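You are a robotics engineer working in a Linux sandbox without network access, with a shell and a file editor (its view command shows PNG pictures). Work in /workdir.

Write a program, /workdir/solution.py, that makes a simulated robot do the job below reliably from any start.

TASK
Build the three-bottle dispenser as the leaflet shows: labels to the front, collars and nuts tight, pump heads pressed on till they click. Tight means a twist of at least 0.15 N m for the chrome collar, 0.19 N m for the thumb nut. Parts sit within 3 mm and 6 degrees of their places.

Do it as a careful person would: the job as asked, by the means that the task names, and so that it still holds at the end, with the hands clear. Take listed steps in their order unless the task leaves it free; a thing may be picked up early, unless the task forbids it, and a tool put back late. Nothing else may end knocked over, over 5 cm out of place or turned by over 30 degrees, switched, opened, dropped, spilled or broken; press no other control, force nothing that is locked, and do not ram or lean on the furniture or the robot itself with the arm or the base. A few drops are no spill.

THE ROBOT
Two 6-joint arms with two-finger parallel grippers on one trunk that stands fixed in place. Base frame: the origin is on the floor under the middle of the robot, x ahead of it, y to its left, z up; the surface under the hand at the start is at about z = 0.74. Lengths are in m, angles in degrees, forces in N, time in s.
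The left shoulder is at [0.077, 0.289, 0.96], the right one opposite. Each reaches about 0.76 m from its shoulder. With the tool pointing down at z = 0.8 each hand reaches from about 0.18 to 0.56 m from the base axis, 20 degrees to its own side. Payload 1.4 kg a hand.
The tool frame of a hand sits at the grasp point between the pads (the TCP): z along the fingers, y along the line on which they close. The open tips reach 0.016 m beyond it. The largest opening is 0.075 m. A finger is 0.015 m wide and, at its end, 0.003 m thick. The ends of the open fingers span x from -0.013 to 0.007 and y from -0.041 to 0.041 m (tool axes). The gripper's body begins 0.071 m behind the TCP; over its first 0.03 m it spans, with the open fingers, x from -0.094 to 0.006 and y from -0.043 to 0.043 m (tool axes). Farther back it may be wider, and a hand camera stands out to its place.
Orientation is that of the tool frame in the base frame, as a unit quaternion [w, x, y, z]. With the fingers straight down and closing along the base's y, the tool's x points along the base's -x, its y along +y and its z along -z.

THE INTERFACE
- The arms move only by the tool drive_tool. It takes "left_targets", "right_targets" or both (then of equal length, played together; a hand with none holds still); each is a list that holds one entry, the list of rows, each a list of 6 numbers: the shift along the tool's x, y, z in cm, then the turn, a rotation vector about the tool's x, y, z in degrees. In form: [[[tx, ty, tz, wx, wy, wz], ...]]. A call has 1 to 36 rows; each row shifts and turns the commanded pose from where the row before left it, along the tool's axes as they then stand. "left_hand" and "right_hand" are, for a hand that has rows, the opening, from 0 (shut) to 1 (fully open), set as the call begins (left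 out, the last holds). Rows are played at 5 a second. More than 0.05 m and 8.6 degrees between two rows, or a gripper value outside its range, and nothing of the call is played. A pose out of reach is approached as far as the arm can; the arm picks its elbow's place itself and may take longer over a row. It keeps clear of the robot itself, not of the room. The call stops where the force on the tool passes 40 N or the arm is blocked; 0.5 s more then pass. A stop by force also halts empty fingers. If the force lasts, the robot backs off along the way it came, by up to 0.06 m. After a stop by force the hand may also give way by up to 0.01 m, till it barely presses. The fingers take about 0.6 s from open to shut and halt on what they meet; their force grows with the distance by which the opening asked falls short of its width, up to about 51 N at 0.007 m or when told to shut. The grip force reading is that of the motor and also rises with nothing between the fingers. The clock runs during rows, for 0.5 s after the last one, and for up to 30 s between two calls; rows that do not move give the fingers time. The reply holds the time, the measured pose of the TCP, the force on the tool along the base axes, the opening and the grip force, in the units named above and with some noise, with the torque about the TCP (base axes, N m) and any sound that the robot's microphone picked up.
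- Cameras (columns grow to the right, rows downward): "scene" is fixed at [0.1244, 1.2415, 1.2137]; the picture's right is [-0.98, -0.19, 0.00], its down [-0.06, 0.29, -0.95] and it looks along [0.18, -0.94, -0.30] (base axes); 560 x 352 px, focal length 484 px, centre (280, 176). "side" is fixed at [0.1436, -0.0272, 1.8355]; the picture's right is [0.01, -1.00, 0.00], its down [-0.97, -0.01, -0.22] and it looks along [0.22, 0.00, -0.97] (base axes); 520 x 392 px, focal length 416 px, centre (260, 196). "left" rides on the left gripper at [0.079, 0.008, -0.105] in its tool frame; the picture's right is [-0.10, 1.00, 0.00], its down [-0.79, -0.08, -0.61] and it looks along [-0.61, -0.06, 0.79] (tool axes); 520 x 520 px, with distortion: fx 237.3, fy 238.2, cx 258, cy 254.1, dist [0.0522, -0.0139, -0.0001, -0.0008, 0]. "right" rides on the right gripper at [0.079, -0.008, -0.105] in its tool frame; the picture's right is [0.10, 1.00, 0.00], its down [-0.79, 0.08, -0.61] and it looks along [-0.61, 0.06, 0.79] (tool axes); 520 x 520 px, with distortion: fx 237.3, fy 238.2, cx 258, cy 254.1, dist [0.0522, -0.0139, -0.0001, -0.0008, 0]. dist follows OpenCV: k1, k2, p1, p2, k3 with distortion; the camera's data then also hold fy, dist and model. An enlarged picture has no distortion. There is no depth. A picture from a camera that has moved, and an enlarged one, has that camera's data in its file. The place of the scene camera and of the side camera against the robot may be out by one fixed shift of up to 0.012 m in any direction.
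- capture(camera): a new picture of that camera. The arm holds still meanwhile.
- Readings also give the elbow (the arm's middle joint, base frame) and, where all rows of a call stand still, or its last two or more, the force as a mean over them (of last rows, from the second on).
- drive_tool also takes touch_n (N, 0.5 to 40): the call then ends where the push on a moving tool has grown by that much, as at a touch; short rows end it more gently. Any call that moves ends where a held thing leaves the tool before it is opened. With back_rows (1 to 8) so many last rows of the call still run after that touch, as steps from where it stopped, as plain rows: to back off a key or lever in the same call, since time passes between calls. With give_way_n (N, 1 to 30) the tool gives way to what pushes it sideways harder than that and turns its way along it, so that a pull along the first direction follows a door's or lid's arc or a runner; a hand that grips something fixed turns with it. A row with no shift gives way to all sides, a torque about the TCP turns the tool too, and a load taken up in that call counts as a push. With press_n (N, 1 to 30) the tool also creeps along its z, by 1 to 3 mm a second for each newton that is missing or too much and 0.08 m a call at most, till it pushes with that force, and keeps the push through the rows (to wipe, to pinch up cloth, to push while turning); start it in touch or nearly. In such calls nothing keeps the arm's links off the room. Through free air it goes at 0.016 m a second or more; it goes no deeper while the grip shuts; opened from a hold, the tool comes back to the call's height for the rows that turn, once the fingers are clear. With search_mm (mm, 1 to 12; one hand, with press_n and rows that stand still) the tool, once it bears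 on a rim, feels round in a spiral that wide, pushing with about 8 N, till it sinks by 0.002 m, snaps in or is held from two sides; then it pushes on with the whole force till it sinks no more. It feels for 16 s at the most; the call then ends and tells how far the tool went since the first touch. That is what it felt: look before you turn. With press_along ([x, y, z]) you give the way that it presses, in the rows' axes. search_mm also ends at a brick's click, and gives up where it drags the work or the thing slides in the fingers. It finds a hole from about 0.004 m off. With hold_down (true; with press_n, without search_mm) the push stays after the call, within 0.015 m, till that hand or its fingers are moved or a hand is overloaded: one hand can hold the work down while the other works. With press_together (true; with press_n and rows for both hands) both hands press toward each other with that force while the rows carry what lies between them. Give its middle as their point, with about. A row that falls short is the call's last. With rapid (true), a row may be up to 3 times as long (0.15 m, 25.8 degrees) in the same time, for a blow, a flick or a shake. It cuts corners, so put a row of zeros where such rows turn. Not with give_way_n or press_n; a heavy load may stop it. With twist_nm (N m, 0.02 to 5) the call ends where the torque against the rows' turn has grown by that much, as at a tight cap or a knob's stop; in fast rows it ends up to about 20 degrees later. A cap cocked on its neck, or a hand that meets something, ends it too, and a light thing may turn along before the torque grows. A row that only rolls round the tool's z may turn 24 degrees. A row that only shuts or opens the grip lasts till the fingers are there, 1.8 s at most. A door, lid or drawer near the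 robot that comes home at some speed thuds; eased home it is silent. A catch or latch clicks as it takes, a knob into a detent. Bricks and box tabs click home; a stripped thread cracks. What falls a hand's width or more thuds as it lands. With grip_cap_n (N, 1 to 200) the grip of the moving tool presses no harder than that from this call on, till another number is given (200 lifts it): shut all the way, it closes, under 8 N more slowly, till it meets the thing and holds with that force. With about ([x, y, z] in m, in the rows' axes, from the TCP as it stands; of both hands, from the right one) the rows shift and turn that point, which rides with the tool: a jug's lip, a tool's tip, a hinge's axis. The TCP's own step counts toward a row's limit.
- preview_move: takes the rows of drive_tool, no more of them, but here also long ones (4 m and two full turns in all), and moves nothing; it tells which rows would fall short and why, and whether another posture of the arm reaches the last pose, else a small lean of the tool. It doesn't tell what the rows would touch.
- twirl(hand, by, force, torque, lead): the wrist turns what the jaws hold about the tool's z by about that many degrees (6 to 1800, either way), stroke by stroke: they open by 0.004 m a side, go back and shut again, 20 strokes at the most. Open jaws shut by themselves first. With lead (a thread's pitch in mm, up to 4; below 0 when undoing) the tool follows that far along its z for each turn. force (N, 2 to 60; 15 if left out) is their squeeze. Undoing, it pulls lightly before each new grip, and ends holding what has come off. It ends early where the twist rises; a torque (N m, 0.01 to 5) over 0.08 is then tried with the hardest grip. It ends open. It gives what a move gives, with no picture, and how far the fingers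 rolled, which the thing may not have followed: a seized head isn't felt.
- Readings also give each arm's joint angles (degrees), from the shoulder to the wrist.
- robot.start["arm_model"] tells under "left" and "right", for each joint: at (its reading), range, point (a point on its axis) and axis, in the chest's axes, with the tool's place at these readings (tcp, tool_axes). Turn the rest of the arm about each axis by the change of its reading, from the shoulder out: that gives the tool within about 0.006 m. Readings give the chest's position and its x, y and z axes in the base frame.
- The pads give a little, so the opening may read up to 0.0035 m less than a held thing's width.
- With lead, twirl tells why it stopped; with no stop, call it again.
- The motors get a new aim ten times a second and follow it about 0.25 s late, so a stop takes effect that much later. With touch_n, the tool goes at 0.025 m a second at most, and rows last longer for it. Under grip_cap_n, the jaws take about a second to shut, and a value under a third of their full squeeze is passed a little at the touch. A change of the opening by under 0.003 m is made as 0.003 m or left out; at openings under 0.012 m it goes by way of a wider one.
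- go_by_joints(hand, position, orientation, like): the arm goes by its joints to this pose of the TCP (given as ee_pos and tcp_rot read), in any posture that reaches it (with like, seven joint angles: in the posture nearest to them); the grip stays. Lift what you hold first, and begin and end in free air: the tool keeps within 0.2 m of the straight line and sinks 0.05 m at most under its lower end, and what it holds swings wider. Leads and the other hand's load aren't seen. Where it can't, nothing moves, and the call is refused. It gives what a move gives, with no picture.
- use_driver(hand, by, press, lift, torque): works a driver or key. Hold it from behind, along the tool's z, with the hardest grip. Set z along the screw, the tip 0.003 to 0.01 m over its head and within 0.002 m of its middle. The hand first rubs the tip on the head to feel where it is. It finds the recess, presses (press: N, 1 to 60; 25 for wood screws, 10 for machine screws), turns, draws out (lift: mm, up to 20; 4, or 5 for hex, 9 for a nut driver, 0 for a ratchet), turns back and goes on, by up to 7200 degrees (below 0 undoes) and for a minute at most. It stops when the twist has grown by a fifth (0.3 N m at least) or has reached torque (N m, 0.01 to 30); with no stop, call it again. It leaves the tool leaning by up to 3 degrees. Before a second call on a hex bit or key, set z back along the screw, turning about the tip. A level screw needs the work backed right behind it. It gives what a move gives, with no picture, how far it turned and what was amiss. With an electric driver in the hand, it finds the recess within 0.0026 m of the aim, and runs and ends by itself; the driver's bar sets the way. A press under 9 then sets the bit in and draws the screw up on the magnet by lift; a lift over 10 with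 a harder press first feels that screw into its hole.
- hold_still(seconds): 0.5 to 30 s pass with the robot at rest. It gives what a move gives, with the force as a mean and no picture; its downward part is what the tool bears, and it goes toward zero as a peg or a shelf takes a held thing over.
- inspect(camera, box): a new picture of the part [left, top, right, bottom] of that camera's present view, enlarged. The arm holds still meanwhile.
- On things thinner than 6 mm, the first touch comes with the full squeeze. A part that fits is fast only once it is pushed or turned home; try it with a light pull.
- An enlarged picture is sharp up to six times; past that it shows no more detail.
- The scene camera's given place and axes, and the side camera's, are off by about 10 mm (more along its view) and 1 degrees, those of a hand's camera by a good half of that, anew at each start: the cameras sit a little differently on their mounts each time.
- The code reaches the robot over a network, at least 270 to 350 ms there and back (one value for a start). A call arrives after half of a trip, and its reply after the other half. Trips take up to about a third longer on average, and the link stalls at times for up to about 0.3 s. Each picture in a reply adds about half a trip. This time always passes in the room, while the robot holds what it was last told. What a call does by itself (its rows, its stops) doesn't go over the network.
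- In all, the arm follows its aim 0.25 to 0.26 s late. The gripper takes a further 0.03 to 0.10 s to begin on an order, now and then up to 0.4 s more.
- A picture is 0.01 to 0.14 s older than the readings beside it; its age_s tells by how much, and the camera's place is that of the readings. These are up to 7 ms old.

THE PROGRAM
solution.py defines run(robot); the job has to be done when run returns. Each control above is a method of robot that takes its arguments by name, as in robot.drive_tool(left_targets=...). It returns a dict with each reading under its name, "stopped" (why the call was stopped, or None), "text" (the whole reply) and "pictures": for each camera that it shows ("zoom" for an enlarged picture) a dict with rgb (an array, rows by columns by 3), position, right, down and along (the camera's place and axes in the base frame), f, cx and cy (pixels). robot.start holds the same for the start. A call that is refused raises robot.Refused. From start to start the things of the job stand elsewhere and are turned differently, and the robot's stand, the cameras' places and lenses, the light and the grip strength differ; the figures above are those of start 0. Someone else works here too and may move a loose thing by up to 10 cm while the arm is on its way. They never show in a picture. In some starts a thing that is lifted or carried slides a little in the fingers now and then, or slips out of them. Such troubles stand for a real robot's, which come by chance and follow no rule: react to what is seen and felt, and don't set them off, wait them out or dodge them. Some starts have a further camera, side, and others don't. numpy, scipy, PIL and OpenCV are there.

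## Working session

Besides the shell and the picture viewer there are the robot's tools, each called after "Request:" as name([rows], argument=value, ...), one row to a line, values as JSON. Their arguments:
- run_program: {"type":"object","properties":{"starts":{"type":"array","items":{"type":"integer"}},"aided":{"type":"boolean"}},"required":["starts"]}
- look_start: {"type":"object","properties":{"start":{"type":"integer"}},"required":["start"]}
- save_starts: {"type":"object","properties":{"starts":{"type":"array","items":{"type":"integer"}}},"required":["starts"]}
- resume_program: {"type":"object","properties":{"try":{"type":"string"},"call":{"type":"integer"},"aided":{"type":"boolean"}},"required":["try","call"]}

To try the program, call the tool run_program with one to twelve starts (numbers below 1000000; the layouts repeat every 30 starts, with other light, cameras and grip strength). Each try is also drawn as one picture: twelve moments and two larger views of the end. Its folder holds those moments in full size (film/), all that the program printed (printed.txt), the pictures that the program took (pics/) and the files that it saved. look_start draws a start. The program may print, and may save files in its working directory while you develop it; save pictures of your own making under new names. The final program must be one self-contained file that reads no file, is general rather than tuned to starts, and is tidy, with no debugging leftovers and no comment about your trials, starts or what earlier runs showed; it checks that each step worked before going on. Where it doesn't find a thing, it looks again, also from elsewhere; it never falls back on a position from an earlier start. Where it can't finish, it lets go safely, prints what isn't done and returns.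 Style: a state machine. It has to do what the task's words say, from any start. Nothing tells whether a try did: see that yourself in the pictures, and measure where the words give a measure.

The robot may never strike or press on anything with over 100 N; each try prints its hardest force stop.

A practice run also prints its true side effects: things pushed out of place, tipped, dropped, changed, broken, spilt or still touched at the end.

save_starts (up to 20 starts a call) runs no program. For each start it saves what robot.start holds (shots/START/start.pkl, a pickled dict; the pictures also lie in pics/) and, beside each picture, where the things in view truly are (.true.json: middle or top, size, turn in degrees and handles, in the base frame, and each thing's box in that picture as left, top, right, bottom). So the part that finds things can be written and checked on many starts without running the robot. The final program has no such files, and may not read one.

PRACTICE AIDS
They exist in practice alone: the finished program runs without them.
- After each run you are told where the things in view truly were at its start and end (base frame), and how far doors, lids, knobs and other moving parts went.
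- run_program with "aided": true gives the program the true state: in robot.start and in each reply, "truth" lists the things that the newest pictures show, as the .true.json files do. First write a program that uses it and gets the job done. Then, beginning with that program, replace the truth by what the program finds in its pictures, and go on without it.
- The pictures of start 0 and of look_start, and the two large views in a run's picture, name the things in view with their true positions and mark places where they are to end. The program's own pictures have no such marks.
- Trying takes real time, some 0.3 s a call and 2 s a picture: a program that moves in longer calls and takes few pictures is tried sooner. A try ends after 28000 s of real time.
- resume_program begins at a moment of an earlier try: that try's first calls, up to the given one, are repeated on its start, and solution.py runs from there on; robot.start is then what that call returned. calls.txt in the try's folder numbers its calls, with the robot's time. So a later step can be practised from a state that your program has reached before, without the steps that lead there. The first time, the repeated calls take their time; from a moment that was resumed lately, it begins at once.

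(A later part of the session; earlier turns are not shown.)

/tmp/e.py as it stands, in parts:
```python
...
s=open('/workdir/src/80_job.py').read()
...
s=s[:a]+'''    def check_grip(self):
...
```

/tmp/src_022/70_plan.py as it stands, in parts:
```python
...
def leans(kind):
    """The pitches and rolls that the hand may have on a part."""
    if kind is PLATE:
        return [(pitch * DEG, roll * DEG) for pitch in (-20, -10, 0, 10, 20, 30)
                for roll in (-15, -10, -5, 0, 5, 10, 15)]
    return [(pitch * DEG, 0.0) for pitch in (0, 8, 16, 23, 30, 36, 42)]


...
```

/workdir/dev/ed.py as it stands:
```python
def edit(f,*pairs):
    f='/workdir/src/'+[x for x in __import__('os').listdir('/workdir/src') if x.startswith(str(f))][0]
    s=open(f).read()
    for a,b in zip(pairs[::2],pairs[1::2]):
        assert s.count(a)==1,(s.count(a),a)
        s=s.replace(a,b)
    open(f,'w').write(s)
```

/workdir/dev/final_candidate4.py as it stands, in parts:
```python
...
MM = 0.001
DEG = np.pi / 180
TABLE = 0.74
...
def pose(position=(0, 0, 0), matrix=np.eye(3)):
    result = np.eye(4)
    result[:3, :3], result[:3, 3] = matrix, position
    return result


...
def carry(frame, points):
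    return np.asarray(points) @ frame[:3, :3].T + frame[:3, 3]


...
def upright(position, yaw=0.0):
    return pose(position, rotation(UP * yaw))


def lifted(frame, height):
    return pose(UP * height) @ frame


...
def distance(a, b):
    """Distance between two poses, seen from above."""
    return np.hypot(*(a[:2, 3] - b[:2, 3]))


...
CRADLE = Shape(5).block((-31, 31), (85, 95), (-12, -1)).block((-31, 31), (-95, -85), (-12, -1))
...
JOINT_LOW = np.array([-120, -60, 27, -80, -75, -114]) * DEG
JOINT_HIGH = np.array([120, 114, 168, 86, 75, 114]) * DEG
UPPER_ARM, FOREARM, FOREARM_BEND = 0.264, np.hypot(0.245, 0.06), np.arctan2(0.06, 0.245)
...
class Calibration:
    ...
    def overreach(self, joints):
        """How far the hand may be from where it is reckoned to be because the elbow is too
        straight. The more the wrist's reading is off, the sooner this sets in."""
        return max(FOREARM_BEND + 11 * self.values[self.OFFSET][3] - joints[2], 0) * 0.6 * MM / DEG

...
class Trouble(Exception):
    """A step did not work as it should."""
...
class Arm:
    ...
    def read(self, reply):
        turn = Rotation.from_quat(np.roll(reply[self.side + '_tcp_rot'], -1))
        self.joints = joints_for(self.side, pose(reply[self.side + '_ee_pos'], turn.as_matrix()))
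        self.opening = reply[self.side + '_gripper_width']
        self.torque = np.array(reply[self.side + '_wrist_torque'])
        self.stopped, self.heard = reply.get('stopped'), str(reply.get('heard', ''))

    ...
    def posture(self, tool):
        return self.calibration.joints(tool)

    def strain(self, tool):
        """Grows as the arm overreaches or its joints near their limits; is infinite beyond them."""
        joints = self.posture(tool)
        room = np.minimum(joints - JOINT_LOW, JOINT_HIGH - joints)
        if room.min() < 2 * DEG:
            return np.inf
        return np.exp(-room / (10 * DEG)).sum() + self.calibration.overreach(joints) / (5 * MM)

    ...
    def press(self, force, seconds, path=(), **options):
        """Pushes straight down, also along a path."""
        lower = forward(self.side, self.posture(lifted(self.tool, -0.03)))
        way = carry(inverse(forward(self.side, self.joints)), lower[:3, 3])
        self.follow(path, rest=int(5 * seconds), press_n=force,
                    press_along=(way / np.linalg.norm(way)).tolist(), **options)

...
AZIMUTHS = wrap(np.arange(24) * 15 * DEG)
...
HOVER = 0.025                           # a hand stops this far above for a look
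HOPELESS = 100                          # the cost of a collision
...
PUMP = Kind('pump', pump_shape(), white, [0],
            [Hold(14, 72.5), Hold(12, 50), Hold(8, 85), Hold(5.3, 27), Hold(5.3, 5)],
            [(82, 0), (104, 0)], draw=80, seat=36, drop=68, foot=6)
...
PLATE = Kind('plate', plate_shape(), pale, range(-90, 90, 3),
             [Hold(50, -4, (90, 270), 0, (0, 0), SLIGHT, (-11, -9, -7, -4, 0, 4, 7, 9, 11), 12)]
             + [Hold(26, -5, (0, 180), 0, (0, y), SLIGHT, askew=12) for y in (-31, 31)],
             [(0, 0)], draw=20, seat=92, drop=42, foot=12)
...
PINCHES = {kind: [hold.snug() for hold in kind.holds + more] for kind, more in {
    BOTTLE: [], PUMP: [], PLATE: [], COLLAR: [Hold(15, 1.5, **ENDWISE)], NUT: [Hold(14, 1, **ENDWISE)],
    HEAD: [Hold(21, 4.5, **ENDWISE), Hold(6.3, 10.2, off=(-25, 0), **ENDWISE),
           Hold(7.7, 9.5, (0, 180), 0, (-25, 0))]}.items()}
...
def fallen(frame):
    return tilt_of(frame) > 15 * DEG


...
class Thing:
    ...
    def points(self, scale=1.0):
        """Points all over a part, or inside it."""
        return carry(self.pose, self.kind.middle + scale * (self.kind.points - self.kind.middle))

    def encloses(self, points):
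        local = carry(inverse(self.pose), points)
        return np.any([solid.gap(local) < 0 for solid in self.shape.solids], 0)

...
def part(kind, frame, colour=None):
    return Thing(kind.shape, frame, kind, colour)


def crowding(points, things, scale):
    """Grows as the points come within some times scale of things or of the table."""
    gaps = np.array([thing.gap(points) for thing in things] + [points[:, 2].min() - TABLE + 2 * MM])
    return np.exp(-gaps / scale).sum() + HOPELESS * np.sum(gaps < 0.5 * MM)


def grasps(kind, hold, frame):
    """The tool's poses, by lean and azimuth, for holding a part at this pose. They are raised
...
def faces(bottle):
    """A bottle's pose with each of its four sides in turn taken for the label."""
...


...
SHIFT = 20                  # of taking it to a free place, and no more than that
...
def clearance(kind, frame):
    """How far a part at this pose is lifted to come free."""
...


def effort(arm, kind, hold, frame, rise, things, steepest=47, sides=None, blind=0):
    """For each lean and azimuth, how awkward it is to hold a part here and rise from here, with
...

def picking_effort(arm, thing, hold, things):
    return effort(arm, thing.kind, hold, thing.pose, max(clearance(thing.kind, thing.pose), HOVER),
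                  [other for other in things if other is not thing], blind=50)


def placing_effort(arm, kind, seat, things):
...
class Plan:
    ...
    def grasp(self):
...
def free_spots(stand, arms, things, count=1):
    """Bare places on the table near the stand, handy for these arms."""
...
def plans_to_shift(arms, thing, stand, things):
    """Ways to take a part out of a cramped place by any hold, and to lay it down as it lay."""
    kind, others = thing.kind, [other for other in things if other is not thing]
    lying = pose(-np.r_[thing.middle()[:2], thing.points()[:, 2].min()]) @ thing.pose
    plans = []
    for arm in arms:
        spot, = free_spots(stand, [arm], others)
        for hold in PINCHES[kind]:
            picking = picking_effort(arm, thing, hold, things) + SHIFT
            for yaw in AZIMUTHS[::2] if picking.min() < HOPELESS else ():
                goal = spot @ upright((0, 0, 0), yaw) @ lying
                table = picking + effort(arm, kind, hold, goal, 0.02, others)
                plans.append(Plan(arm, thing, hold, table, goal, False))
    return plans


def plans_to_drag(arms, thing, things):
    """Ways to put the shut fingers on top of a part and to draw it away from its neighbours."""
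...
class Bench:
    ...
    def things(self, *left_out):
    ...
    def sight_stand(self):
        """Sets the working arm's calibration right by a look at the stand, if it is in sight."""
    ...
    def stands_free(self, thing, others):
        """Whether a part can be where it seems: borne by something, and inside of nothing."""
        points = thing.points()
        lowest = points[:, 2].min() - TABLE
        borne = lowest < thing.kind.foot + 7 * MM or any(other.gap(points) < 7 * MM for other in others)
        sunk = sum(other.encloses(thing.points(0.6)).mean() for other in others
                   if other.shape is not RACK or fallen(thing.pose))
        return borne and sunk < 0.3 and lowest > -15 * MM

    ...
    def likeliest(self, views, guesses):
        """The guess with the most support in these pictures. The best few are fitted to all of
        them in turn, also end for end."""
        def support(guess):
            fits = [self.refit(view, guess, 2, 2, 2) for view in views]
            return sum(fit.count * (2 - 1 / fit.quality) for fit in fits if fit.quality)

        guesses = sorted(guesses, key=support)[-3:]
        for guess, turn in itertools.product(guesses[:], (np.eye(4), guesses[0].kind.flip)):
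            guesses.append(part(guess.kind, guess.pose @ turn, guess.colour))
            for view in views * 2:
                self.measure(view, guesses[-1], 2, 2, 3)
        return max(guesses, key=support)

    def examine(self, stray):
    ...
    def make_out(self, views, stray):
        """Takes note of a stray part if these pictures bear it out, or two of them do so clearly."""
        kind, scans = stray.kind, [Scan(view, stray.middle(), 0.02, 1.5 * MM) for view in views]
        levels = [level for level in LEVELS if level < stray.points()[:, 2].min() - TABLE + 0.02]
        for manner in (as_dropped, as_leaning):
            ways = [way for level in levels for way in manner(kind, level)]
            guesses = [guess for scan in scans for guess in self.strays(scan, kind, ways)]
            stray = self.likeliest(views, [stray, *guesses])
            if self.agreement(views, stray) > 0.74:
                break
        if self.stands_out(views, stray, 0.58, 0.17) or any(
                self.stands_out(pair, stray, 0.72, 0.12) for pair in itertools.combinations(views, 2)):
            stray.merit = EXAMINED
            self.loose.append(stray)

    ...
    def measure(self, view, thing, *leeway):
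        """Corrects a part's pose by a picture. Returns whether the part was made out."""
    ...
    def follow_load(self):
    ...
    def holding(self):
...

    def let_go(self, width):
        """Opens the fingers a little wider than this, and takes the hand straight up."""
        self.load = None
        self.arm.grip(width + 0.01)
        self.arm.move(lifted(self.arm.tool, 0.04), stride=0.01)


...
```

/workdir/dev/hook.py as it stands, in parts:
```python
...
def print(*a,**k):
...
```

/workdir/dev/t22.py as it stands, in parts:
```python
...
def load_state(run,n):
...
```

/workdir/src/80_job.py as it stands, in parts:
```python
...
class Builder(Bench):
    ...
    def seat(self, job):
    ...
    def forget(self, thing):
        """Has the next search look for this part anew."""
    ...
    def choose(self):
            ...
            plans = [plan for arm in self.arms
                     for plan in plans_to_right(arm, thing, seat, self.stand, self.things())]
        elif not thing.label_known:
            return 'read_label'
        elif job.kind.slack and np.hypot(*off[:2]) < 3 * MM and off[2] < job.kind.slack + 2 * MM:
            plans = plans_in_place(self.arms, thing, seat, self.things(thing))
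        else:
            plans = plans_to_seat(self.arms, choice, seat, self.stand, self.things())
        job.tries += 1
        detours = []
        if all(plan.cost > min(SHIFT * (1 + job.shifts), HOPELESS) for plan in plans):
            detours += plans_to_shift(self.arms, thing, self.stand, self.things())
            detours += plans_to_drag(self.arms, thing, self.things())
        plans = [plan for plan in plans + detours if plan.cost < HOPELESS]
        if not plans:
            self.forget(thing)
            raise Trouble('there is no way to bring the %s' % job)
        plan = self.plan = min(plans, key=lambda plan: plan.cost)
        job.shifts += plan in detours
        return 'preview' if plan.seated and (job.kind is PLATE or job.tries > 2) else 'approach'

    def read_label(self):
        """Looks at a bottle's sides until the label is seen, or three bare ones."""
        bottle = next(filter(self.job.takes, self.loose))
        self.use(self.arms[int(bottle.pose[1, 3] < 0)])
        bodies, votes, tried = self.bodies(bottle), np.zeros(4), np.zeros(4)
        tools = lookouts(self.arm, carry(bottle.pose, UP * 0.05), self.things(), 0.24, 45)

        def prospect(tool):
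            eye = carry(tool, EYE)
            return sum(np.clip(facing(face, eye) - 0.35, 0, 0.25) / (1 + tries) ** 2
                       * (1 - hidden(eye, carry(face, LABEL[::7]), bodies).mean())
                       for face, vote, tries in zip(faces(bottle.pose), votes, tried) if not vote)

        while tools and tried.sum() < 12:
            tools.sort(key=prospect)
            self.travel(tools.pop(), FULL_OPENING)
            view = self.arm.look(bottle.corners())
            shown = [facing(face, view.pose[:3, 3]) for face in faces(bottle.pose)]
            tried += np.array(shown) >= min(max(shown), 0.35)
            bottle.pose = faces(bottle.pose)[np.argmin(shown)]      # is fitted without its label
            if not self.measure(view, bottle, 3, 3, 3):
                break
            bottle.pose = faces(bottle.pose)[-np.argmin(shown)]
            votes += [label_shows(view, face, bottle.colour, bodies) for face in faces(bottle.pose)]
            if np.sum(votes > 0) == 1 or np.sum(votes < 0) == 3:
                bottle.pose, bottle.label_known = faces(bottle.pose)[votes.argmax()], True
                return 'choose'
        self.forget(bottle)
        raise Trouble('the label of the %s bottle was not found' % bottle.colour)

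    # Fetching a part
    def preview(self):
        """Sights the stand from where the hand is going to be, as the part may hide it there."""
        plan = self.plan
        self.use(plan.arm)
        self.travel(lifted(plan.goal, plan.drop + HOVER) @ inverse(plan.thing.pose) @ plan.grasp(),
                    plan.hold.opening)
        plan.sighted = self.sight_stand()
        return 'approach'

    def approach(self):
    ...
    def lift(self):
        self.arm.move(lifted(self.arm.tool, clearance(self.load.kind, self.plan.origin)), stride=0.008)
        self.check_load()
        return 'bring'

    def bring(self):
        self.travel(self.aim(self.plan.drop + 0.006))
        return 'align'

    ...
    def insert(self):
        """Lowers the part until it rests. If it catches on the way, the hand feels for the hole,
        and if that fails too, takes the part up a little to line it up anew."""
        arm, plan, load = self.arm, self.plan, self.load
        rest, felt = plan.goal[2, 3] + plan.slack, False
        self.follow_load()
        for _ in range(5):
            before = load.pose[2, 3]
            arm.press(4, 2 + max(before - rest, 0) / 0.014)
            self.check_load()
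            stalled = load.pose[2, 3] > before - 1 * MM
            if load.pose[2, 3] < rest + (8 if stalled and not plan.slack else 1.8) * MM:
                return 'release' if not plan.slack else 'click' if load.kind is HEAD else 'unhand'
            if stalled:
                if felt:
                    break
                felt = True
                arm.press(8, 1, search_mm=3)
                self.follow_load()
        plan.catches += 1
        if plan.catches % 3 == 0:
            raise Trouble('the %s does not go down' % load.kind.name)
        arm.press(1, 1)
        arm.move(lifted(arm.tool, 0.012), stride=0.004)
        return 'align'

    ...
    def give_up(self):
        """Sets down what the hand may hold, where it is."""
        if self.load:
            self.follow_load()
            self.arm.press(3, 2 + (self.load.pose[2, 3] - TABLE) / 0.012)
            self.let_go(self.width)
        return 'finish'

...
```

```bash
cd /workdir && awk '/== approach @75/{p=1} p{print; n++} /== approach @157/{exit}' runs/042_start20/dev.log | cut -c1-150 | tail -n +91 | grep -v "q0\.[0-5]" | awk '/== choose @129/{p=1} {if(p && n++<30) print; else if(!p) a[NR]=$0} END{for(i=1;i<=NR;i++) if(i in a) print a[i] > "/tmp/pre.txt"}' ; tail -40 /tmp/pre.txt; grep -n "def label_shows" -B12 -A26 src/65_find.py; python3 mont.py /tmp/m.png 3 0.6 runs/042_start20/v/0103*.jpg runs/042_start20/v/0105*.jpg runs/042_start20/v/0107*.jpg runs/042_start20/v/0109*.jpg runs/042_start20/v/0111*.jpg runs/042_start20/v/0113*.jpg
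```

```text
== choose @129 312s real273 bottle 0
== approach @129 312s real280 bottle 0 left pitch/roll [-134.    0.] az0 STOPOVER cost8.2
 #130 341s l n15 [82.7 20.8 57.5] open=0.773 F [-0.2  0.2  1.1] T [0.04, 0.02, 0.02] w58.0 f0   
  v131 bottle q0.70 n76 sh1.00 d [ 2.  -0.9 -1.6 -2.2 -3.1 -1. ] at [ 39.  396.7  79.6] tilt177.8 yaw-41.4 
== grip @131 341s real294 bottle 0
 #132 344s l n11 [20.  -4.5 15.1]  F [ 0.  -0.3  0.8] T [0.01, 0.04, 0.05] w58.0 f0   
  v133 bottle q0.74 n67 sh0.80 d [-0.8  1.1 -0.2  1.1  1.4 -0.2] at [ 39.4 396.9  79.5] tilt179.6 yaw-20.7 
 #134 348s l n11 [1.2 0.  0.2]  F [ 0.  -0.2  1. ] T [-0.01, 0.02, -0.01] w58.0 f0   
 #135 350s l n5 [0. 0. 0.] grip=200 open=0 F [-0.6 -0.6  1.4] T [0.03, 0.06, 0.02] w41.8 f52   
== lift @135 350s real300 bottle 0
 #136 352s l n5 [-15.2   3.4 -12. ]  F [ 0.5  0.3 -2.8] T [0.02, -0.01, -0.01] w41.8 f52   
  v137 bottle q0.77 n40 sh0.47 d [ 2.7 -1.7 -0.4 -2.4 -3.9  0.5] at [ 36.3 396.4  93.3] tilt175.2 yaw-42.4 
== bring @137 352s real306 bottle 0
 #138 362s l n32 [141.5 -53.6 -22.6]  F [-0.1  0.  -0.4] T [-0.02, 0.02, -0.01] w41.8 f51   
== align @138 362s real318 bottle 0
  slide:
  v139 bottle q0.64 n66 sh0.63 d [ 0.5 -0.1 -0.7  9.  -0.7 -0.1] at [-99.6 344.8  37. ] tilt80.5 yaw84.0 
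 #140 366s l n7 [-6.5 -4.4 12.2]  F [ 1.4  1.  -2.3] T [-0.04, -0.01, -0.05] w41.8 f51   
  v141 bottle q0.67 n69 sh0.63 d [ 0.   0.1 -0.6  0.   0.   0. ] at [-100.   345.9   35.2] tilt98.8 yaw86.0 
== insert @141 366s real329 bottle 0
 #142 371s l n10 [0. 0. 0.] press=4 F [0.1 1.1 3. ] T [-0.05, 0.06, -0.02] w41.8 f51   
  v143 bottle q0.67 n69 sh0.63 d [-0.1  0.2 -1.2 -0.  -0.  -0. ] at [-99.7 346.2  31. ] tilt98.8 yaw86.4 
== release @143 371s real338 bottle 0
 #144 375s l n2 [0. 0. 0.] grip=200 open=0.72 F [-0.1  0.3  0.3] T [-0.05, 0.02, 0.0] w53.9 f0   
 #145 377s l n6 [  9.4  -6.2 -37.9]  F [ 0.3  0.2 -1. ] T [0.0, 0.01, 0.03] w53.9 f0   
== search @145 377s real343 bottle 0
 #146 383s l n21 [  1.7 -14.1 -67.7] open=1 F [ 0.2 -0.6  0.8] T [0.02, 0.01, 0.01] w74.8 f0   
  v147 found [('bottle', 'orange', 94, [403.0, 323.0], 91), ('bottle', 'orange', 41, [409.0, 404.0], 89)]
  v147 bottle q0.87 n127 sh1.00 d [ 0.  -0.  -0.1  0.1  0.1  0.1] at [-98.2 254.1  21.1] tilt91.3 yaw-91.4 
 #148 390s l n11 [ 8.4 46.6 17. ] open=1 F [-0.3 -0.4  0.9] T [-0.04, 0.0, 0.01] w74.8 f0   
  v122 bottle q0.93 n111 sh1.00 d [-1.3 -1.2  0.7  0.8 -0.7 -0.2] at [ 36.2 395.5  81.1] tilt178.9 yaw36.8 
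  v125 bottle q0.83 n145 sh1.00 d [ 1.1  1.3 -0.6 -0.1  0.8  0.1] at [ 37.9 397.   80.6] tilt179.2 yaw137.8 
  v129 bottle q0.95 n87 sh0.63 d [ 1.  -1.4  0.6 -0.1  0.8 -0.1] at [ 39.6 395.8  81.2] tilt178.9 yaw-132.2 
  v122 bottle q0.93 n111 sh1.00 d [-2.1  0.1 -0.1  0.2 -1.6 -0.1] at [ 36.2 395.5  81.1] tilt178.9 yaw37.2 
  v125 bottle q0.84 n147 sh1.00 d [ 1.1  1.3 -0.6 -0.1  0.8  0.1] at [ 37.9 397.   80.5] tilt179.3 yaw142.0 
  v129 bottle q0.95 n87 sh0.63 d [ 1.  -1.4  0.7 -0.1  0.8 -0.1] at [ 39.6 395.8  81.2] tilt178.9 yaw-132.5 
  v122 bottle q0.74 n121 sh1.00 d [ 0.  0. -0.  0.  0. -0.] at [ 36.9 396.1  -0.6] tilt0.0 yaw154.2 
  v125 bottle q0.71 n194 sh1.00 d [0.9 0.8 0.1 0.  0.  0.2] at [ 37.7 397.   -0.5] tilt0.0 yaw154.4 
  v129 bottle q0.77 n101 sh0.79 d [ 2.1 -0.3  0.9  0.   0.   0. ] at [ 39.  396.    0.3] tilt0.0 yaw154.2 
  v122 bottle q0.74 n121 sh1.00 d [-1.1 -1.7  0.   0.   0.  -0.2] at [ 37.  396.2  -0.6] tilt0.0 yaw-115.8 
  v125 bottle q0.76 n158 sh1.00 d [-0.  -0.1  0.   0.   0.   0. ] at [ 37.9 397.9  -0.6] tilt0.0 yaw-115.6 
  v129 bottle q0.83 n119 sh0.76 d [ 1.  -1.9  0.8  0.   0.  -0.2] at [ 39.  396.    0.2] tilt0.0 yaw-115.8 
  v122 bottle q0.74 n121 sh1.00 d [-1.  -1.3 -0.1  0.   0.  -0.2] at [ 36.9 396.2  -0.6] tilt0.0 yaw-115.8 
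  v125 bottle q0.76 n159 sh1.00 d [ 0.1  0.3 -0.1  0.   0.  -0. ] at [ 37.9 397.9  -0.6] tilt0.0 yaw-115.6 
  v129 bottle q0.83 n118 sh0.76 d [ 1.  -1.6  0.8  0.   0.  -0.2] at [ 39.  396.    0.2] tilt0.0 yaw-115.8 
  v122 bottle q0.74 n121 sh1.00 d [-2.2  0.3 -0.9  0.   0.  -0. ] at [ 36.9 396.1  -0.6] tilt0.0 yaw154.2 
  v125 bottle q0.70 n192 sh1.00 d [-1.3  1.2 -0.7  0.   0.   0.2] at [ 37.8 397.1  -0.4] tilt0.0 yaw154.4 
  v129 bottle q0.77 n101 sh0.79 d [ 0. -0.  0.  0.  0. -0.] at [ 39.1 396.    0.3] tilt0.0 yaw154.2 
  v122 bottle q0.93 n111 sh1.00 d [-1.9 -0.1 -0.1 -0.2 -1.9 -0.2] at [ 36.2 395.5  81.1] tilt178.9 yaw128.3 
  v125 bottle q0.81 n194 sh1.00 d [-1.6  3.7 -2.4  0.3 -1.   4.7] at [ 37.  399.1  78.9] tilt178.8 yaw-128.5 
  v129 bottle q0.94 n83 sh0.71 d [ 0.2 -0.3 -0.  -0.3 -0.3 -0.1] at [ 39.6 395.8  81.2] tilt178.8 yaw-42.3 
  v122 bottle q0.74 n121 sh1.00 d [-2.1  0.3 -0.8  0.   0.  -0. ] at [ 36.9 396.1  -0.6] tilt0.0 yaw-115.8 
  v125 bottle q0.73 n152 sh1.00 d [-1.1  1.5 -0.7  0.   0.   0.2] at [ 37.8 397.5  -0.5] tilt0.0 yaw-115.6 
  v129 bottle q0.78 n112 sh0.76 d [ 0.1 -0.   0.   0.   0.  -0. ] at [ 39.1 396.    0.2] tilt0.0 yaw-115.8 
  v122 bottle q0.93 n111 sh1.00 d [-2.   0.1 -0.1  0.2 -1.6 -0. ] at [ 36.2 395.5  81.1] tilt179.0 yaw38.0 
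  v125 bottle q0.83 n146 sh1.00 d [-0.9  1.4 -0.7  0.1 -0.8  0.1] at [ 37.9 397.   80.5] tilt179.3 yaw142.9 
  v129 bottle q0.95 n87 sh0.63 d [ 0.1 -0.1 -0.  -0.1 -0.1 -0. ] at [ 39.6 395.8  81.2] tilt178.9 yaw-128.9 
  v122 bottle q0.74 n120 sh1.00 d [-2.1  0.3 -0.8  0.   0.   0. ] at [ 36.9 396.1  -0.6] tilt0.0 yaw-115.8 
  v125 bottle q0.73 n153 sh1.00 d [-1.1  1.6 -0.7  0.   0.   0.2] at [ 37.9 397.5  -0.5] tilt0.0 yaw-115.6 
  v129 bottle q0.78 n112 sh0.76 d [ 0.1 -0.   0.1  0.   0.  -0. ] at [ 39.1 396.    0.3] tilt0.0 yaw-115.8 
  v122 bottle q0.93 n111 sh1.00 d [-2.1  0.1 -0.1  0.2 -1.6 -0.1] at [ 36.2 395.5  81.1] tilt179.0 yaw38.1 
  v125 bottle q0.83 n146 sh1.00 d [-0.9  1.4 -0.6  0.1 -0.8  0.1] at [ 37.9 397.   80.6] tilt179.3 yaw141.7 
  v129 bottle q0.95 n87 sh0.63 d [ 0.1 -0.1 -0.  -0.1 -0.1 -0. ] at [ 39.6 395.8  81.2] tilt179.0 yaw-129.4 
  v122 bottle q0.93 n111 sh1.00 d [-1.9 -0.1 -0.1 -0.2 -1.9 -0.2] at [ 36.2 395.5  81.1] tilt178.9 yaw128.3 
  v125 bottle q0.81 n194 sh1.00 d [-1.6  3.7 -2.4  0.3 -1.   4.7] at [ 37.  399.1  78.9] tilt178.8 yaw-128.5 
  v129 bottle q0.94 n83 sh0.71 d [ 0.2 -0.3 -0.  -0.3 -0.3 -0.1] at [ 39.6 395.8  81.2] tilt178.8 yaw-42.3 
  v122 bottle q0.93 n111 sh1.00 d [-1.9 -0.1 -0.1 -0.2 -1.9 -0.2] at [ 36.2 395.5  81.1] tilt178.9 yaw128.3 
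  v125 bottle q0.81 n194 sh1.00 d [-1.6  3.7 -2.4  0.3 -1.   4.7] at [ 37.  399.1  78.9] tilt178.8 yaw-128.5 
  v129 bottle q0.94 n83 sh0.71 d [ 0.2 -0.3 -0.  -0.3 -0.3 -0.1] at [ 39.6 395.8  81.2] tilt178.8 yaw-42.3 
  v125 bottle q0.62 n147 sh1.00 d [-1.9  1.  -0.1 -0.3 -0.6  4.6] at [ 29.7 373.9  81.2] tilt179.1 yaw-54.1 
76-
77-def faces(bottle):
78-    """A bottle's pose with each of its four sides in turn taken for the label."""
79-    return [bottle @ upright((0, 0, 0), quarter * 90 * DEG) for quarter in range(4)]
80-
81-
82-def facing(bottle, eye):
83-    """How squarely the label is turned toward the eye."""
84-    sight = carry(inverse(bottle), eye) - LABEL.mean(0)
85-    return -sight[0] / np.linalg.norm(sight)
86-
87-
88:def label_shows(view, bottle, colour, others):
89-    """1 if the label is where this pose has it, -1 if that side is bare, 0 if it isn't seen."""
90-    points = carry(bottle, LABEL)
91-    points = points[view.sees(points, others)]
92-    if facing(bottle, view.pose[:3, 3]) < 0.35 or len(points) < 0.4 * len(LABEL):
93-        return 0
94-    hue, saturation, _ = colour_at(view, points)
95-    return -1 if hue == colour and saturation > 0.28 else int(saturation < 0.24)
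96-
97-
98-def as_laid_out(kind):
99-    """The poses to try for a part that stands as it was laid out, and how far off they may be."""
100-    return ([upright(UP * (TABLE + kind.foot), yaw * DEG) for yaw in kind.yaws],
101-            np.array([2 * MM, 2 * MM, 2 * MM, 0, 0, 4 * DEG * kind.keyed]))
102-
103-
104-def as_dropped(kind, level):
105-    """The like for each way in which it may have come to rest about this high over the table."""
106-    ways = [([upright(UP * (TABLE + level), yaw * DEG) @ kind.resting(tip, spin)
107-              for yaw in (range(0, 360, 6) if tip % 180 else kind.yaws)], LOOSELY)
108-            for tip, spin in kind.falls]
109-    if not kind.foot:
110-        frames, spread = as_laid_out(kind)
111-        ways.append(([lifted(frame, level) for frame in frames], np.where(spread, LOOSELY, 0)))
112-    return ways
113-
114-
```

View /tmp/m.png

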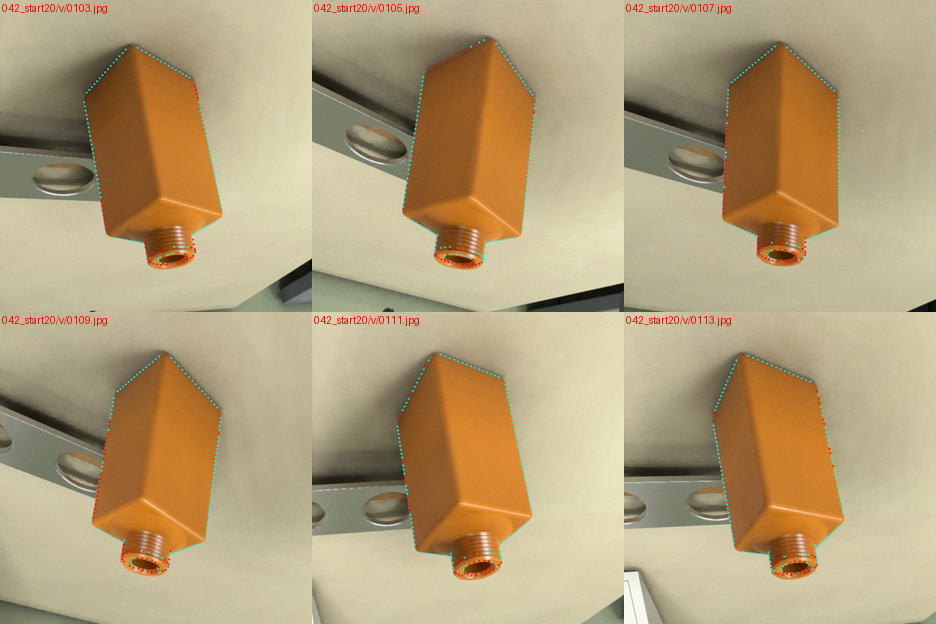

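```bash
cd /workdir && cat dev/ed.py && cat > dev/t69.py <<'EOF'
exec(open('/workdir/dev/t22.py').read().split("if __name__")[0])
for a in ['042_start25:157','042_start20:260','042_start21:150','042_start55:162']:
    run,n=a.split(':');b=load_state(run,int(n));job=b.job;seat=b.seat(job);choice=list(filter(job.takes,b.loose))
    arm=b.arms[1]
    pl=placing_effort(arm,PUMP,seat,b.things(*choice)).min(1)
    print(a,'placing',{int(round(l/DEG)):round(c,1) for l,c in zip(PUMP.hold.leans[:,0],pl) if c<50})
    for t in choice:
        pk=effort(arm,PUMP,PUMP.hold,t.pose,PUMP.draw,b.things(t),63,blind=50).min(1)
        print('   pick',{int(round(l/DEG)):round(c,1) for l,c in zip(PUMP.hold.leans[:,0],pk) if c<500})
for a in ['042_start55:362','042_start20:460']:
    run,n=a.split(':');b=load_state(run,int(n));job=b.job;seat=b.seat(job);t,=list(filter(job.takes,b.loose))
    arm=b.arms[0];oth=b.things(t);pl=placing_effort(arm,PLATE,seat,oth)
    cr,=[x for x in oth if x.shape is CRADLE]
    for dx in (0,.02,.025):
        spot=pose((-dx,0,0))@cr.pose
        e=effort(arm,PLATE,PLATE.hold,spot,HOVER,oth);s=e+pl;i=np.unravel_index(s.argmin(),s.shape)
        g=grasps(PLATE,PLATE.hold,spot)[i]
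        print(a,dx,'pick %.1f place %.1f'%(e[i],pl[i]),'best pick %.1f'%e.min(),PLATE.hold.leans[i[0]]/DEG,AZIMUTHS[i[1]]/DEG,np.round(arm.posture(g)/DEG),[round(arm.strain(lifted(g,h)),1) for h in (0,.025,.037,.1)],arm.calibration.overreach(arm.posture(g))/MM)
print(JOINT_LOW/DEG,JOINT_HIGH/DEG,FOREARM_BEND/DEG)
EOF
python3 dev/t69.py
```

```text
def edit(f,*pairs):
    f='/workdir/src/'+[x for x in __import__('os').listdir('/workdir/src') if x.startswith(str(f))][0]
    s=open(f).read()
    for a,b in zip(pairs[::2],pairs[1::2]):
        assert s.count(a)==1,(s.count(a),a)
        s=s.replace(a,b)
    open(f,'w').write(s)
042_start25:157 placing {48: np.float64(2.6), 56: np.float64(2.1), 62: np.float64(2.4)}
   pick {36: np.float64(1.7), 42: np.float64(1.7), 48: np.float64(1.9), 56: np.float64(2.3), 62: np.float64(2.7)}
   pick {36: np.float64(2.0), 42: np.float64(1.8), 48: np.float64(1.9), 56: np.float64(2.3), 62: np.float64(2.7)}
   pick {-62: np.float64(446.1), 36: np.float64(2.2), 42: np.float64(2.1), 48: np.float64(2.4), 56: np.float64(2.8), 62: np.float64(3.2)}
042_start20:260 placing {48: np.float64(1.8), 56: np.float64(2.1), 62: np.float64(2.4)}
   pick {-62: np.float64(6.1), -54: np.float64(4.0), -46: np.float64(2.9), -30: np.float64(2.5), -20: np.float64(3.5), 30: np.float64(1.4), 36: np.float64(1.4), 42: np.float64(1.6), 48: np.float64(1.8), 56: np.float64(2.3), 62: np.float64(2.7)}
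   pick {30: np.float64(1.6), 36: np.float64(1.5), 42: np.float64(1.6), 48: np.float64(1.9), 56: np.float64(2.3), 62: np.float64(2.7)}
   pick {-62: np.float64(434.2), -54: np.float64(413.7), -46: np.float64(207.2), 30: np.float64(1.9), 36: np.float64(1.8), 42: np.float64(2.1), 48: np.float64(2.3), 56: np.float64(2.8), 62: np.float64(3.2)}
042_start21:150 placing {56: np.float64(2.2), 62: np.float64(2.5)}
   pick {-62: np.float64(7.4), -54: np.float64(4.1), -46: np.float64(3.5), 30: np.float64(1.7), 36: np.float64(1.5), 42: np.float64(1.6), 48: np.float64(1.9), 56: np.float64(2.3), 62: np.float64(2.7)}
   pick {-54: np.float64(208.9), -46: np.float64(5.2), -30: np.float64(4.4), 30: np.float64(1.9), 36: np.float64(1.8), 42: np.float64(1.9), 48: np.float64(2.3), 56: np.float64(2.7), 62: np.float64(3.1)}
   pick {-62: np.float64(5.3), -54: np.float64(3.7), -46: np.float64(2.8), -30: np.float64(2.9), 23: np.float64(2.1), 30: np.float64(1.3), 36: np.float64(1.4), 42: np.float64(1.6), 48: np.float64(1.8), 56: np.float64(2.3), 62: np.float64(2.6)}
042_start55:162 placing {48: np.float64(2.6), 56: np.float64(2.1), 62: np.float64(2.4)}
   pick {36: np.float64(2.3), 42: np.float64(2.2), 48: np.float64(2.5), 56: np.float64(2.9), 62: np.float64(3.3)}
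   pick {36: np.float64(2.2), 42: np.float64(1.9), 48: np.float64(2.1), 56: np.float64(2.4), 62: np.float64(2.8)}
   pick {36: np.float64(1.6), 42: np.float64(1.6), 48: np.float64(1.9), 56: np.float64(2.3), 62: np.float64(2.7)}
042_start55:362 0 pick inf place inf best pick inf [-20. -11.] 0.0 [ 11.  89.  14. 102.   7.  10.] [inf, inf, inf, inf] 0.0
042_start55:362 0.02 pick 10.0 place 10.1 best pick 5.3 [10. 11.] -90.0 [10. 74. 36. 64. 11. 97.] [np.float64(0.7), np.float64(0.9), np.float64(1.2), inf] 0.0
042_start55:362 0.025 pick 9.5 place 10.1 best pick 4.7 [10. 11.] -90.0 [10. 72. 41. 61. 11. 97.] [np.float64(0.5), np.float64(0.7), np.float64(0.8), inf] 0.0
042_start20:460 0 pick 9.9 place 8.7 best pick 7.5 [10.  7.] -90.0 [ 11.  55.  72.  41.  12. 105.] [np.float64(3.1), np.float64(3.3), np.float64(3.4), np.float64(4.5)] 13.185597963406396
042_start20:460 0.02 pick 7.8 place 8.7 best pick 5.2 [10.  7.] -90.0 [ 11.  50.  81.  37.  12. 105.] [np.float64(2.0), np.float64(2.3), np.float64(2.4), np.float64(3.4)] 8.153447465607064
042_start20:460 0.025 pick 7.3 place 8.7 best pick 4.6 [10.  7.] -90.0 [ 11.  49.  83.  36.  12. 105.] [np.float64(1.8), np.float64(2.0), np.float64(2.1), np.float64(3.1)] 6.982593408643435
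[-120.  -60.   27.  -80.  -75. -114.] [120. 114. 168.  86.  75. 114.] 13.760785111791238
```

```bash
cd /workdir && cp -r src dev/src_candidate4 && cat > /tmp/e.py <<'EOF'
exec(open('/workdir/dev/ed.py').read())
edit(70,
'''def picking_effort(arm, thing, hold, things):
    return effort(arm, thing.kind, hold, thing.pose, max(clearance(thing.kind, thing.pose), HOVER),
                  [other for other in things if other is not thing], blind=50)
''',
'''def on_its_tube(thing):
    """Whether this is an upright pump, which stands only in the rack or in a bottle."""
    return thing.kind is PUMP and not fallen(thing.pose)


def picking_effort(arm, thing, hold, things):
    others = [other for other in things if other is not thing]
    return effort(arm, thing.kind, hold, thing.pose, max(clearance(thing.kind, thing.pose), HOVER),
                  others, 63 if on_its_tube(thing) else 47, blind=50)
''',
'''    """Ways to take a part out of a cramped place by any hold, and to lay it down as it lay."""
    kind, others = thing.kind, [other for other in things if other is not thing]
''',
'''    """Ways to take a part out of an awkward place by any hold, and to lay it down as it lay. That
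    costs double for the plate, which is hard to pick up from the bare table."""
    kind, others = thing.kind, [other for other in things if other is not thing]
    if on_its_tube(thing):
        return []
''',
'''        spot, = free_spots(stand, [arm], others)
        for hold in PINCHES[kind]:
            picking = picking_effort(arm, thing, hold, things) + SHIFT
            for yaw in AZIMUTHS[::2] if picking.min() < HOPELESS else ():
                goal = spot @ upright((0, 0, 0), yaw) @ lying
                table = picking + effort(arm, kind, hold, goal, 0.02, others)
''',
'''        spot, = free_spots(stand, [arm], others)
        for hold in PINCHES[kind]:
            picking = picking_effort(arm, thing, hold, things) + SHIFT * (2 if kind is PLATE else 1)
            for yaw in AZIMUTHS[::2] if picking.min() < HOPELESS else ():
                goal = spot @ upright((0, 0, 0), yaw) @ lying
                table = (picking + effort(arm, kind, hold, goal, 0.02, others)
                         + crowding(carry(lifted(goal, 2 * MM), kind.points), others, 4 * MM))
''')
edit(75,
'''                self.measure(view, guesses[-1], 2, 2, 3)
        return max(guesses, key=support)
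''',
'''                self.measure(view, guesses[-1], 2, 2, 3)
        return max(guesses, key=lambda guess: (guess.lowest() > -10 * MM, support(guess)))
''',
'''        """The guess with the most support in these pictures. The best few are fitted to all of
        them in turn, also end for end."""
''',
'''        """The guess with the most support in these pictures that is not sunk into the table. The
        best few are fitted to all of them in turn, also end for end."""
''',
'''        points = thing.points()
        lowest = points[:, 2].min() - TABLE
''',
'''        points, lowest = thing.points(), thing.lowest()
''',
'''level < stray.points()[:, 2].min() - TABLE + 0.02]''', '''level < stray.lowest() + 0.02]''',
'''    def let_go(self, width):
''',
'''    def set_down(self):
        """Lowers what the hand may hold until it rests, wherever that is."""
        if self.holding():
            self.follow_load()
            self.arm.press(3, 2 + max(self.load.lowest(), 0) / 0.012)

    def let_go(self, width):
''')
edit(60,
'''    def encloses(self, points):
''',
'''    def lowest(self):
        """How high over the table a part's lowest point is."""
        return self.points()[:, 2].min() - TABLE

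    def encloses(self, points):
''')
edit(80,
'''        """Looks at a bottle's sides until the label is seen, or three bare ones."""
''',
'''        """Looks at a bottle's sides until the label is seen, or three bare ones. A bottle that
        shows too few of them where it stands is fetched nearer."""
''',
'''        while tools and tried.sum() < 12:
''',
'''        while tools and tried.sum() < 10:
''',
'''            if not self.measure(view, bottle, 3, 3, 3):
                break
''',
'''            if not self.measure(view, bottle, 3, 3, 3):
                self.forget(bottle)
                raise Trouble('the %s bottle is not where it was' % bottle.colour)
''',
'''        self.forget(bottle)
        raise Trouble('the label of the %s bottle was not found' % bottle.colour)
''',
'''        bottle.pose = faces(bottle.pose)[votes.argmax()]
        return self.take_up(plans_to_shift(self.arms, bottle, self.stand, self.things()), bottle)
''',
'''        job.tries += 1
        detours = []
''',
'''        detours = []
''',
'''        plans = [plan for plan in plans + detours if plan.cost < HOPELESS]
        if not plans:
            self.forget(thing)
            raise Trouble('there is no way to bring the %s' % job)
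        plan = self.plan = min(plans, key=lambda plan: plan.cost)
        job.shifts += plan in detours
        return 'preview' if plan.seated and (job.kind is PLATE or job.tries > 2) else 'approach'
''',
'''        return self.take_up(plans + detours, thing)

    def take_up(self, plans, thing):
        """Sets out on the best of these plans for a part. Returns the state that it begins with."""
        job, plan = self.job, min(plans, key=lambda plan: plan.cost, default=None)
        job.tries += 1
        if plan is None or plan.cost >= HOPELESS:
            self.forget(thing)
            raise Trouble('there is no way to bring the %s' % job)
        self.plan = plan
        job.shifts += plan.hold not in job.kind.holds
        return 'preview' if plan.seated and (job.kind is PLATE or job.tries > 2) else 'approach'
''',
'''        detours = []
        if all(plan.cost > min(SHIFT * (1 + job.shifts), HOPELESS) for plan in plans):
            detours += plans_to_shift(self.arms, thing, self.stand, self.things())
            detours += plans_to_drag(self.arms, thing, self.things())
        return self.take_up(plans + detours, thing)
''',
'''        if all(plan.cost > min(SHIFT * (1 + job.shifts), HOPELESS) for plan in plans):
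            plans += plans_to_shift(self.arms, thing, self.stand, self.things())
            plans += plans_to_drag(self.arms, thing, self.things())
        return self.take_up(plans, thing)
''',
'''        plan.sighted = self.sight_stand()
        return 'approach'
''',
'''        covered = plan.thing.kind is PLATE and distance(plan.thing.pose, plan.goal) < 0.02
        plan.sighted = self.sight_stand() or covered
        return 'approach'
''',
'''        rest, felt = plan.goal[2, 3] + plan.slack, False
''',
'''        rest, felt = plan.goal[2, 3] + plan.slack, False
        doubt = 1.8 if plan.slack else 4 if plan.seated and load.kind is PLATE else 8
''',
'''rest + (8 if stalled and not plan.slack else 1.8) * MM:''', '''rest + (doubt if stalled else 1.8) * MM:''',
'''            return 'bring'
        self.follow_load()
        tool = plan and plan.grasp()
''',
'''            return 'bring'
        self.set_down()
        self.follow_load()
        tool = plan and plan.grasp()
''',
'''        if self.load:
            self.follow_load()
            self.arm.press(3, 2 + (self.load.pose[2, 3] - TABLE) / 0.012)
            self.let_go(self.width)
''',
'''        if self.load:
            self.set_down()
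            self.let_go(self.width)
''')
EOF
python3 /tmp/e.py && diff -r dev/src_candidate4 src | grep -c '^[<>]'; cat build.py dev/exp.py dev/exp_full.py; cat dev/hook.py | head -150
```

```text
80
import glob,sys
src='\n\n\n'.join(open(f).read().strip('\n') for f in sorted(glob.glob('/workdir/src/*.py')))+'\n'
if sys.argv[1:2]!=['final']:
    r=(sys.argv[1],int(sys.argv[2])) if len(sys.argv)>2 else None
    src+='RESUME=%r\n'%(r,)+open('/workdir/dev/hook.py').read()+open('/workdir/dev/exp.py').read()
compile(src,'solution.py','exec');open('/workdir/solution.py','w').write(src);print(len(src.split('\n')),'lines')
def experiment(b): return Dev.t>3000
Builder.unhand=lambda s:'release'
Builder.click=lambda s:'release'
def x_done(s,thing):
    if thing in s.loose: s.loose.remove(thing)
    s.built.append(thing);s.job.thing=thing;thing.pose=lifted(s.seat(s.job),thing.kind.slack);return 'choose'
_verify=Builder.verify
def x_verify(s):
    if s.plan.seated and s.plan.slack: s.sight_stand();return x_done(s,s.plan.thing)
    return _verify(s)
Builder.verify=x_verify
def experiment(b): return Dev.t>4200

# ============================== DEV HOOK ==============================
import pickle,io,os,sys,time,traceback,json
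np.set_printoptions(precision=1,suppress=True,linewidth=200)
exec(open('/workdir/dev/truth.py').read())
U6=np.r_[[MM]*3,[DEG]*3]
class Dev: n=0;pic=0;t=0;truth=[];builder=None;last=None;logf=None;tag='';quiet=False
def log(*a):
    if Dev.logf is None: Dev.logf=open('dev.log','w')
    print(*a,file=Dev.logf,flush=True)
class Spy:
    def __init__(s,robot): s.r=robot;s.start=robot.start;s.Refused=robot.Refused;s.note(robot.start)
    def note(s,r):
        Dev.t=r.get('time',Dev.t)
        if 'truth' in r: Dev.truth=r['truth']
    def __getattr__(s,name):
        def call(**kw):
            r=getattr(s.r,name)(**kw);Dev.n+=1;s.note(r)
            if 'left_ee_pos' in r:
                Dev.last=r
                h=kw.get('hand') or ('left' if 'left_targets' in kw else 'right')
                rows=np.array(kw.get(h+'_targets',[[[0]*6]])[0])
                extra=' '.join('%s=%.3g'%(k.split('_')[0] if 'hand' not in k else 'open',v) for k,v in kw.items() if 'targets' not in k and isinstance(v,(int,float)))
                new={k:v for k,v in r.items() if k not in('stopped','time','text','pictures','truth','chest position','chest axes') and not k.startswith(('left','right','stopped'))}
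                odd=[l for l in r['text'].split('\n') if l.split(':')[0] not in r and l.strip()]
                log(' #%d %.0fs %s n%d'%(Dev.n,Dev.t,h[0],len(rows)),rows[:,:3].sum(0)*10,extra,'F',np.array(r.get(h+'_mean force',r[h+'_force'])),'T',r[h+'_wrist_torque'],'w%.1f f%.0f'%(r[h+'_gripper_width']*1e3,r[h+'_finger_force']),(r['stopped'] or '').split(';')[0].replace(' (%s hand)'%h,'')[8:],new or '',' / '.join(odd)[:300])
            return r
        return call
def shape_name(sh):
    for k in KMAP.values():
        if k.shape is sh: return k.name
    return next(k for k,v in globals().items() if v is sh)
def overlay(v,fits=(),sc=1):
    im=cv2.resize(v.rgb,None,fx=sc,fy=sc,interpolation=cv2.INTER_CUBIC)
    for f in fits:
        if f.quality>0:
            for u,m in zip(v.project(carry(f.pose,f.local)),f.matched):
                if abs(u).max()<5000: cv2.circle(im,tuple(np.round(((u+.5)*sc-.5)*16).astype(int)),14,(0,255,255) if m else (255,0,0),-1,cv2.LINE_AA,4)
    return im
_view=View.__init__
def _v(s,p): _view(s,p);s.n=Dev.n;s.fits=[]
View.__init__=_v
_look=Arm.look
def _l(s,*a,**k):
    v=_look(s,*a,**k);os.makedirs('v',exist_ok=True);cv2.imwrite('v/%04d.png'%v.n,v.rgb[...,::-1]);dumpview(v);return v
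Arm.look=_l
def dumpview(v):
    pickle.dump(dict(pose=v.pose,focal=v.focal,centre=v.centre,dist=v.dist,tool=v.hand[0][0] if v.hand else None,opening=np.linalg.norm(v.hand[1][0][:3,3]-v.hand[2][0][:3,3]) if v.hand else 0,truth=Dev.truth,state=Dev.tag,
        fits=[dict(shape=shape_name(f.shape),guess=f.guess,spread=f.spread,pivot=f.pivot,pose=f.pose,quality=f.quality,others=[(T,next((shape_name(t.shape) for t in Dev.builder.things() if t.shape.solids is s),None)) for T,s in f.others]) for f in v.fits]),open('v/%04d.pkl'%v.n,'wb'))
def versus_truth(name,T):
    c=[(np.linalg.norm(true_pose(t)[:3,3]-T[:3,3]),i) for i,t in enumerate(Dev.truth) if (kind_of(t['name']) or Dev).__dict__.get('name')==name]
    if not c or min(c)[0]>.03: return ''
    t=Dev.truth[min(c)[1]];P=true_pose(t)
    return 'vs truth %s yaw %.0f (tilt %s)'%((T[:3,3]-P[:3,3])/MM,wrap(yaw_of(T)-yaw_of(P))/DEG if name in('bottle','head','plate') else 0,t['tilt'])
_fit=Fit.__init__
def _f(s,view,*a,**k):
    _fit(s,view,*a,**k)
    if Dev.quiet: return
    if sys._getframe(1).f_code.co_name=='fit_after':
        Dev.slides+=1
        if Dev.slides==1: Dev.best=s.quality
        elif s.quality<Dev.best+.07: return
        else: Dev.best=s.quality-.07+1e-3;log('  slide:')
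    view.fits.append(s);name=shape_name(s.shape);st=Dev.builder.stand
    log('  v%d %s q%.2f n%d sh%.2f d'%(view.n,name,s.quality,s.count,s.share),getattr(s,'twist',np.zeros(6))/U6,'at',carry(inverse(st.pose),s.pose[:3,3])/MM if st else '','tilt%.1f yaw%.1f'%(tilt_of(s.pose)/DEG,yaw_of(s.pose)/DEG),versus_truth(name,s.pose))
    os.makedirs('v',exist_ok=True);cv2.imwrite('v/%04d.jpg'%view.n,overlay(view,view.fits)[...,::-1]);dumpview(view)
Fit.__init__=_f
_tips=Calibration.learn_fingertips
def _t(s,v,o):
    ok=_tips(s,v,o);log('  tips',ok,carry(inverse(step(s.values[s.MOUNT]))@inverse(s.mount),FINGERTIP)/MM);return ok
Calibration.learn_fingertips=_t
class P(pickle.Pickler):
    def persistent_id(s,o):
        if isinstance(o,Spy): return 'robot'
        if isinstance(o,Shape): return 'shape:'+shape_name(o)
        if isinstance(o,View): return 'view:'+('left' if o is Dev.builder.arms[0].lens else 'right' if o is Dev.builder.arms[1].lens else '')
        if o is FINGERTIPS: return 'g:FINGERTIPS'
        if isinstance(o,Hold): return next('hold:%s.%d'%(k.name.upper(),(k.holds+PINCHES[k]).index(o)) for k in KINDS if o in k.holds+PINCHES[k])
        if isinstance(o,Kind): return 'g:'+o.name.upper()
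        if isinstance(o,type) and globals().get(o.__name__) is o and o.__module__==Builder.__module__: return 'g:'+o.__name__
def restore(f,robot,n):
    st=pickle.load(open(os.path.dirname(f)+'/start.pkl','rb'))
    class Un(pickle.Unpickler):
        def persistent_load(s,i):
            if i=='robot':return robot
            k,v=i.split(':')
            if k=='view':return View(st[v]) if v else None
            if k=='hold':K=globals()[v.split('.')[0]];return (K.holds+PINCHES[K])[int(v.split('.')[1])]
            if k=='shape':return globals()[v] if v.isupper() else globals()[v.upper()].shape
            return globals()[v]
    return Un(open(f,'rb')).load(),st
_spot=spot_parts
def spot_parts(scan,*a):
    Dev.quiet=True
    try: r=_spot(scan,*a)
    finally: Dev.quiet=False
    if r: log('  v%d found'%scan.view.n,[(t.kind.name,t.colour or '',round(t.merit),(t.pose[:2,3]/MM).round().tolist(),round(tilt_of(t.pose)/DEG)) for t in r])
    return r
_check=Bench.check_load
def _c(s,*a):
    Dev.slides=0
    return _check(s,*a)
Bench.check_load=_c
_print=print
def print(*a,**k):
    if 'file' in k or 'calls' in a: _print(*a,**k)
    if 'file' not in k: log('!!',*a)
def run(robot):
    robot=Spy(robot);os.makedirs('s',exist_ok=True)
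    if RESUME:
        b,st=restore('/workdir/runs/%s/s/%04d.pkl'%RESUME,robot,RESUME[1]);Dev.n=RESUME[1]
    else: b=Builder(robot);st={h:robot.start['pictures'][h] for h in SHOULDERS}
    pickle.dump(st,open('s/start.pkl','wb'));Dev.builder=b;t0=time.time()
    try:
        while b.state:
            with open('s/%04d.pkl'%Dev.n,'wb') as f:P(f).dump(b)
            j=b.job;Dev.tag=str(b.state)
            log('== %s @%d %.0fs real%.0f'%(b.state,Dev.n,Dev.t,time.time()-t0),*((j.kind.name,round(j.along*1e3)) if j else ()),*(('%s pitch/roll %s az%.0f'%(b.plan.arm.side,b.plan.hold.leans[b.plan.row]/DEG,AZIMUTHS[b.plan.column]/DEG),'seat' if b.plan.seated else 'STOPOVER','cost%.1f'%b.plan.cost) if b.state=='approach' else ()))
            if experiment(b): break
            b.advance()
    except Exception: log(traceback.format_exc());print(traceback.format_exc()[-600:])
    print('calls',Dev.n,'time',Dev.t,'real %.0f'%(time.time()-t0))
```

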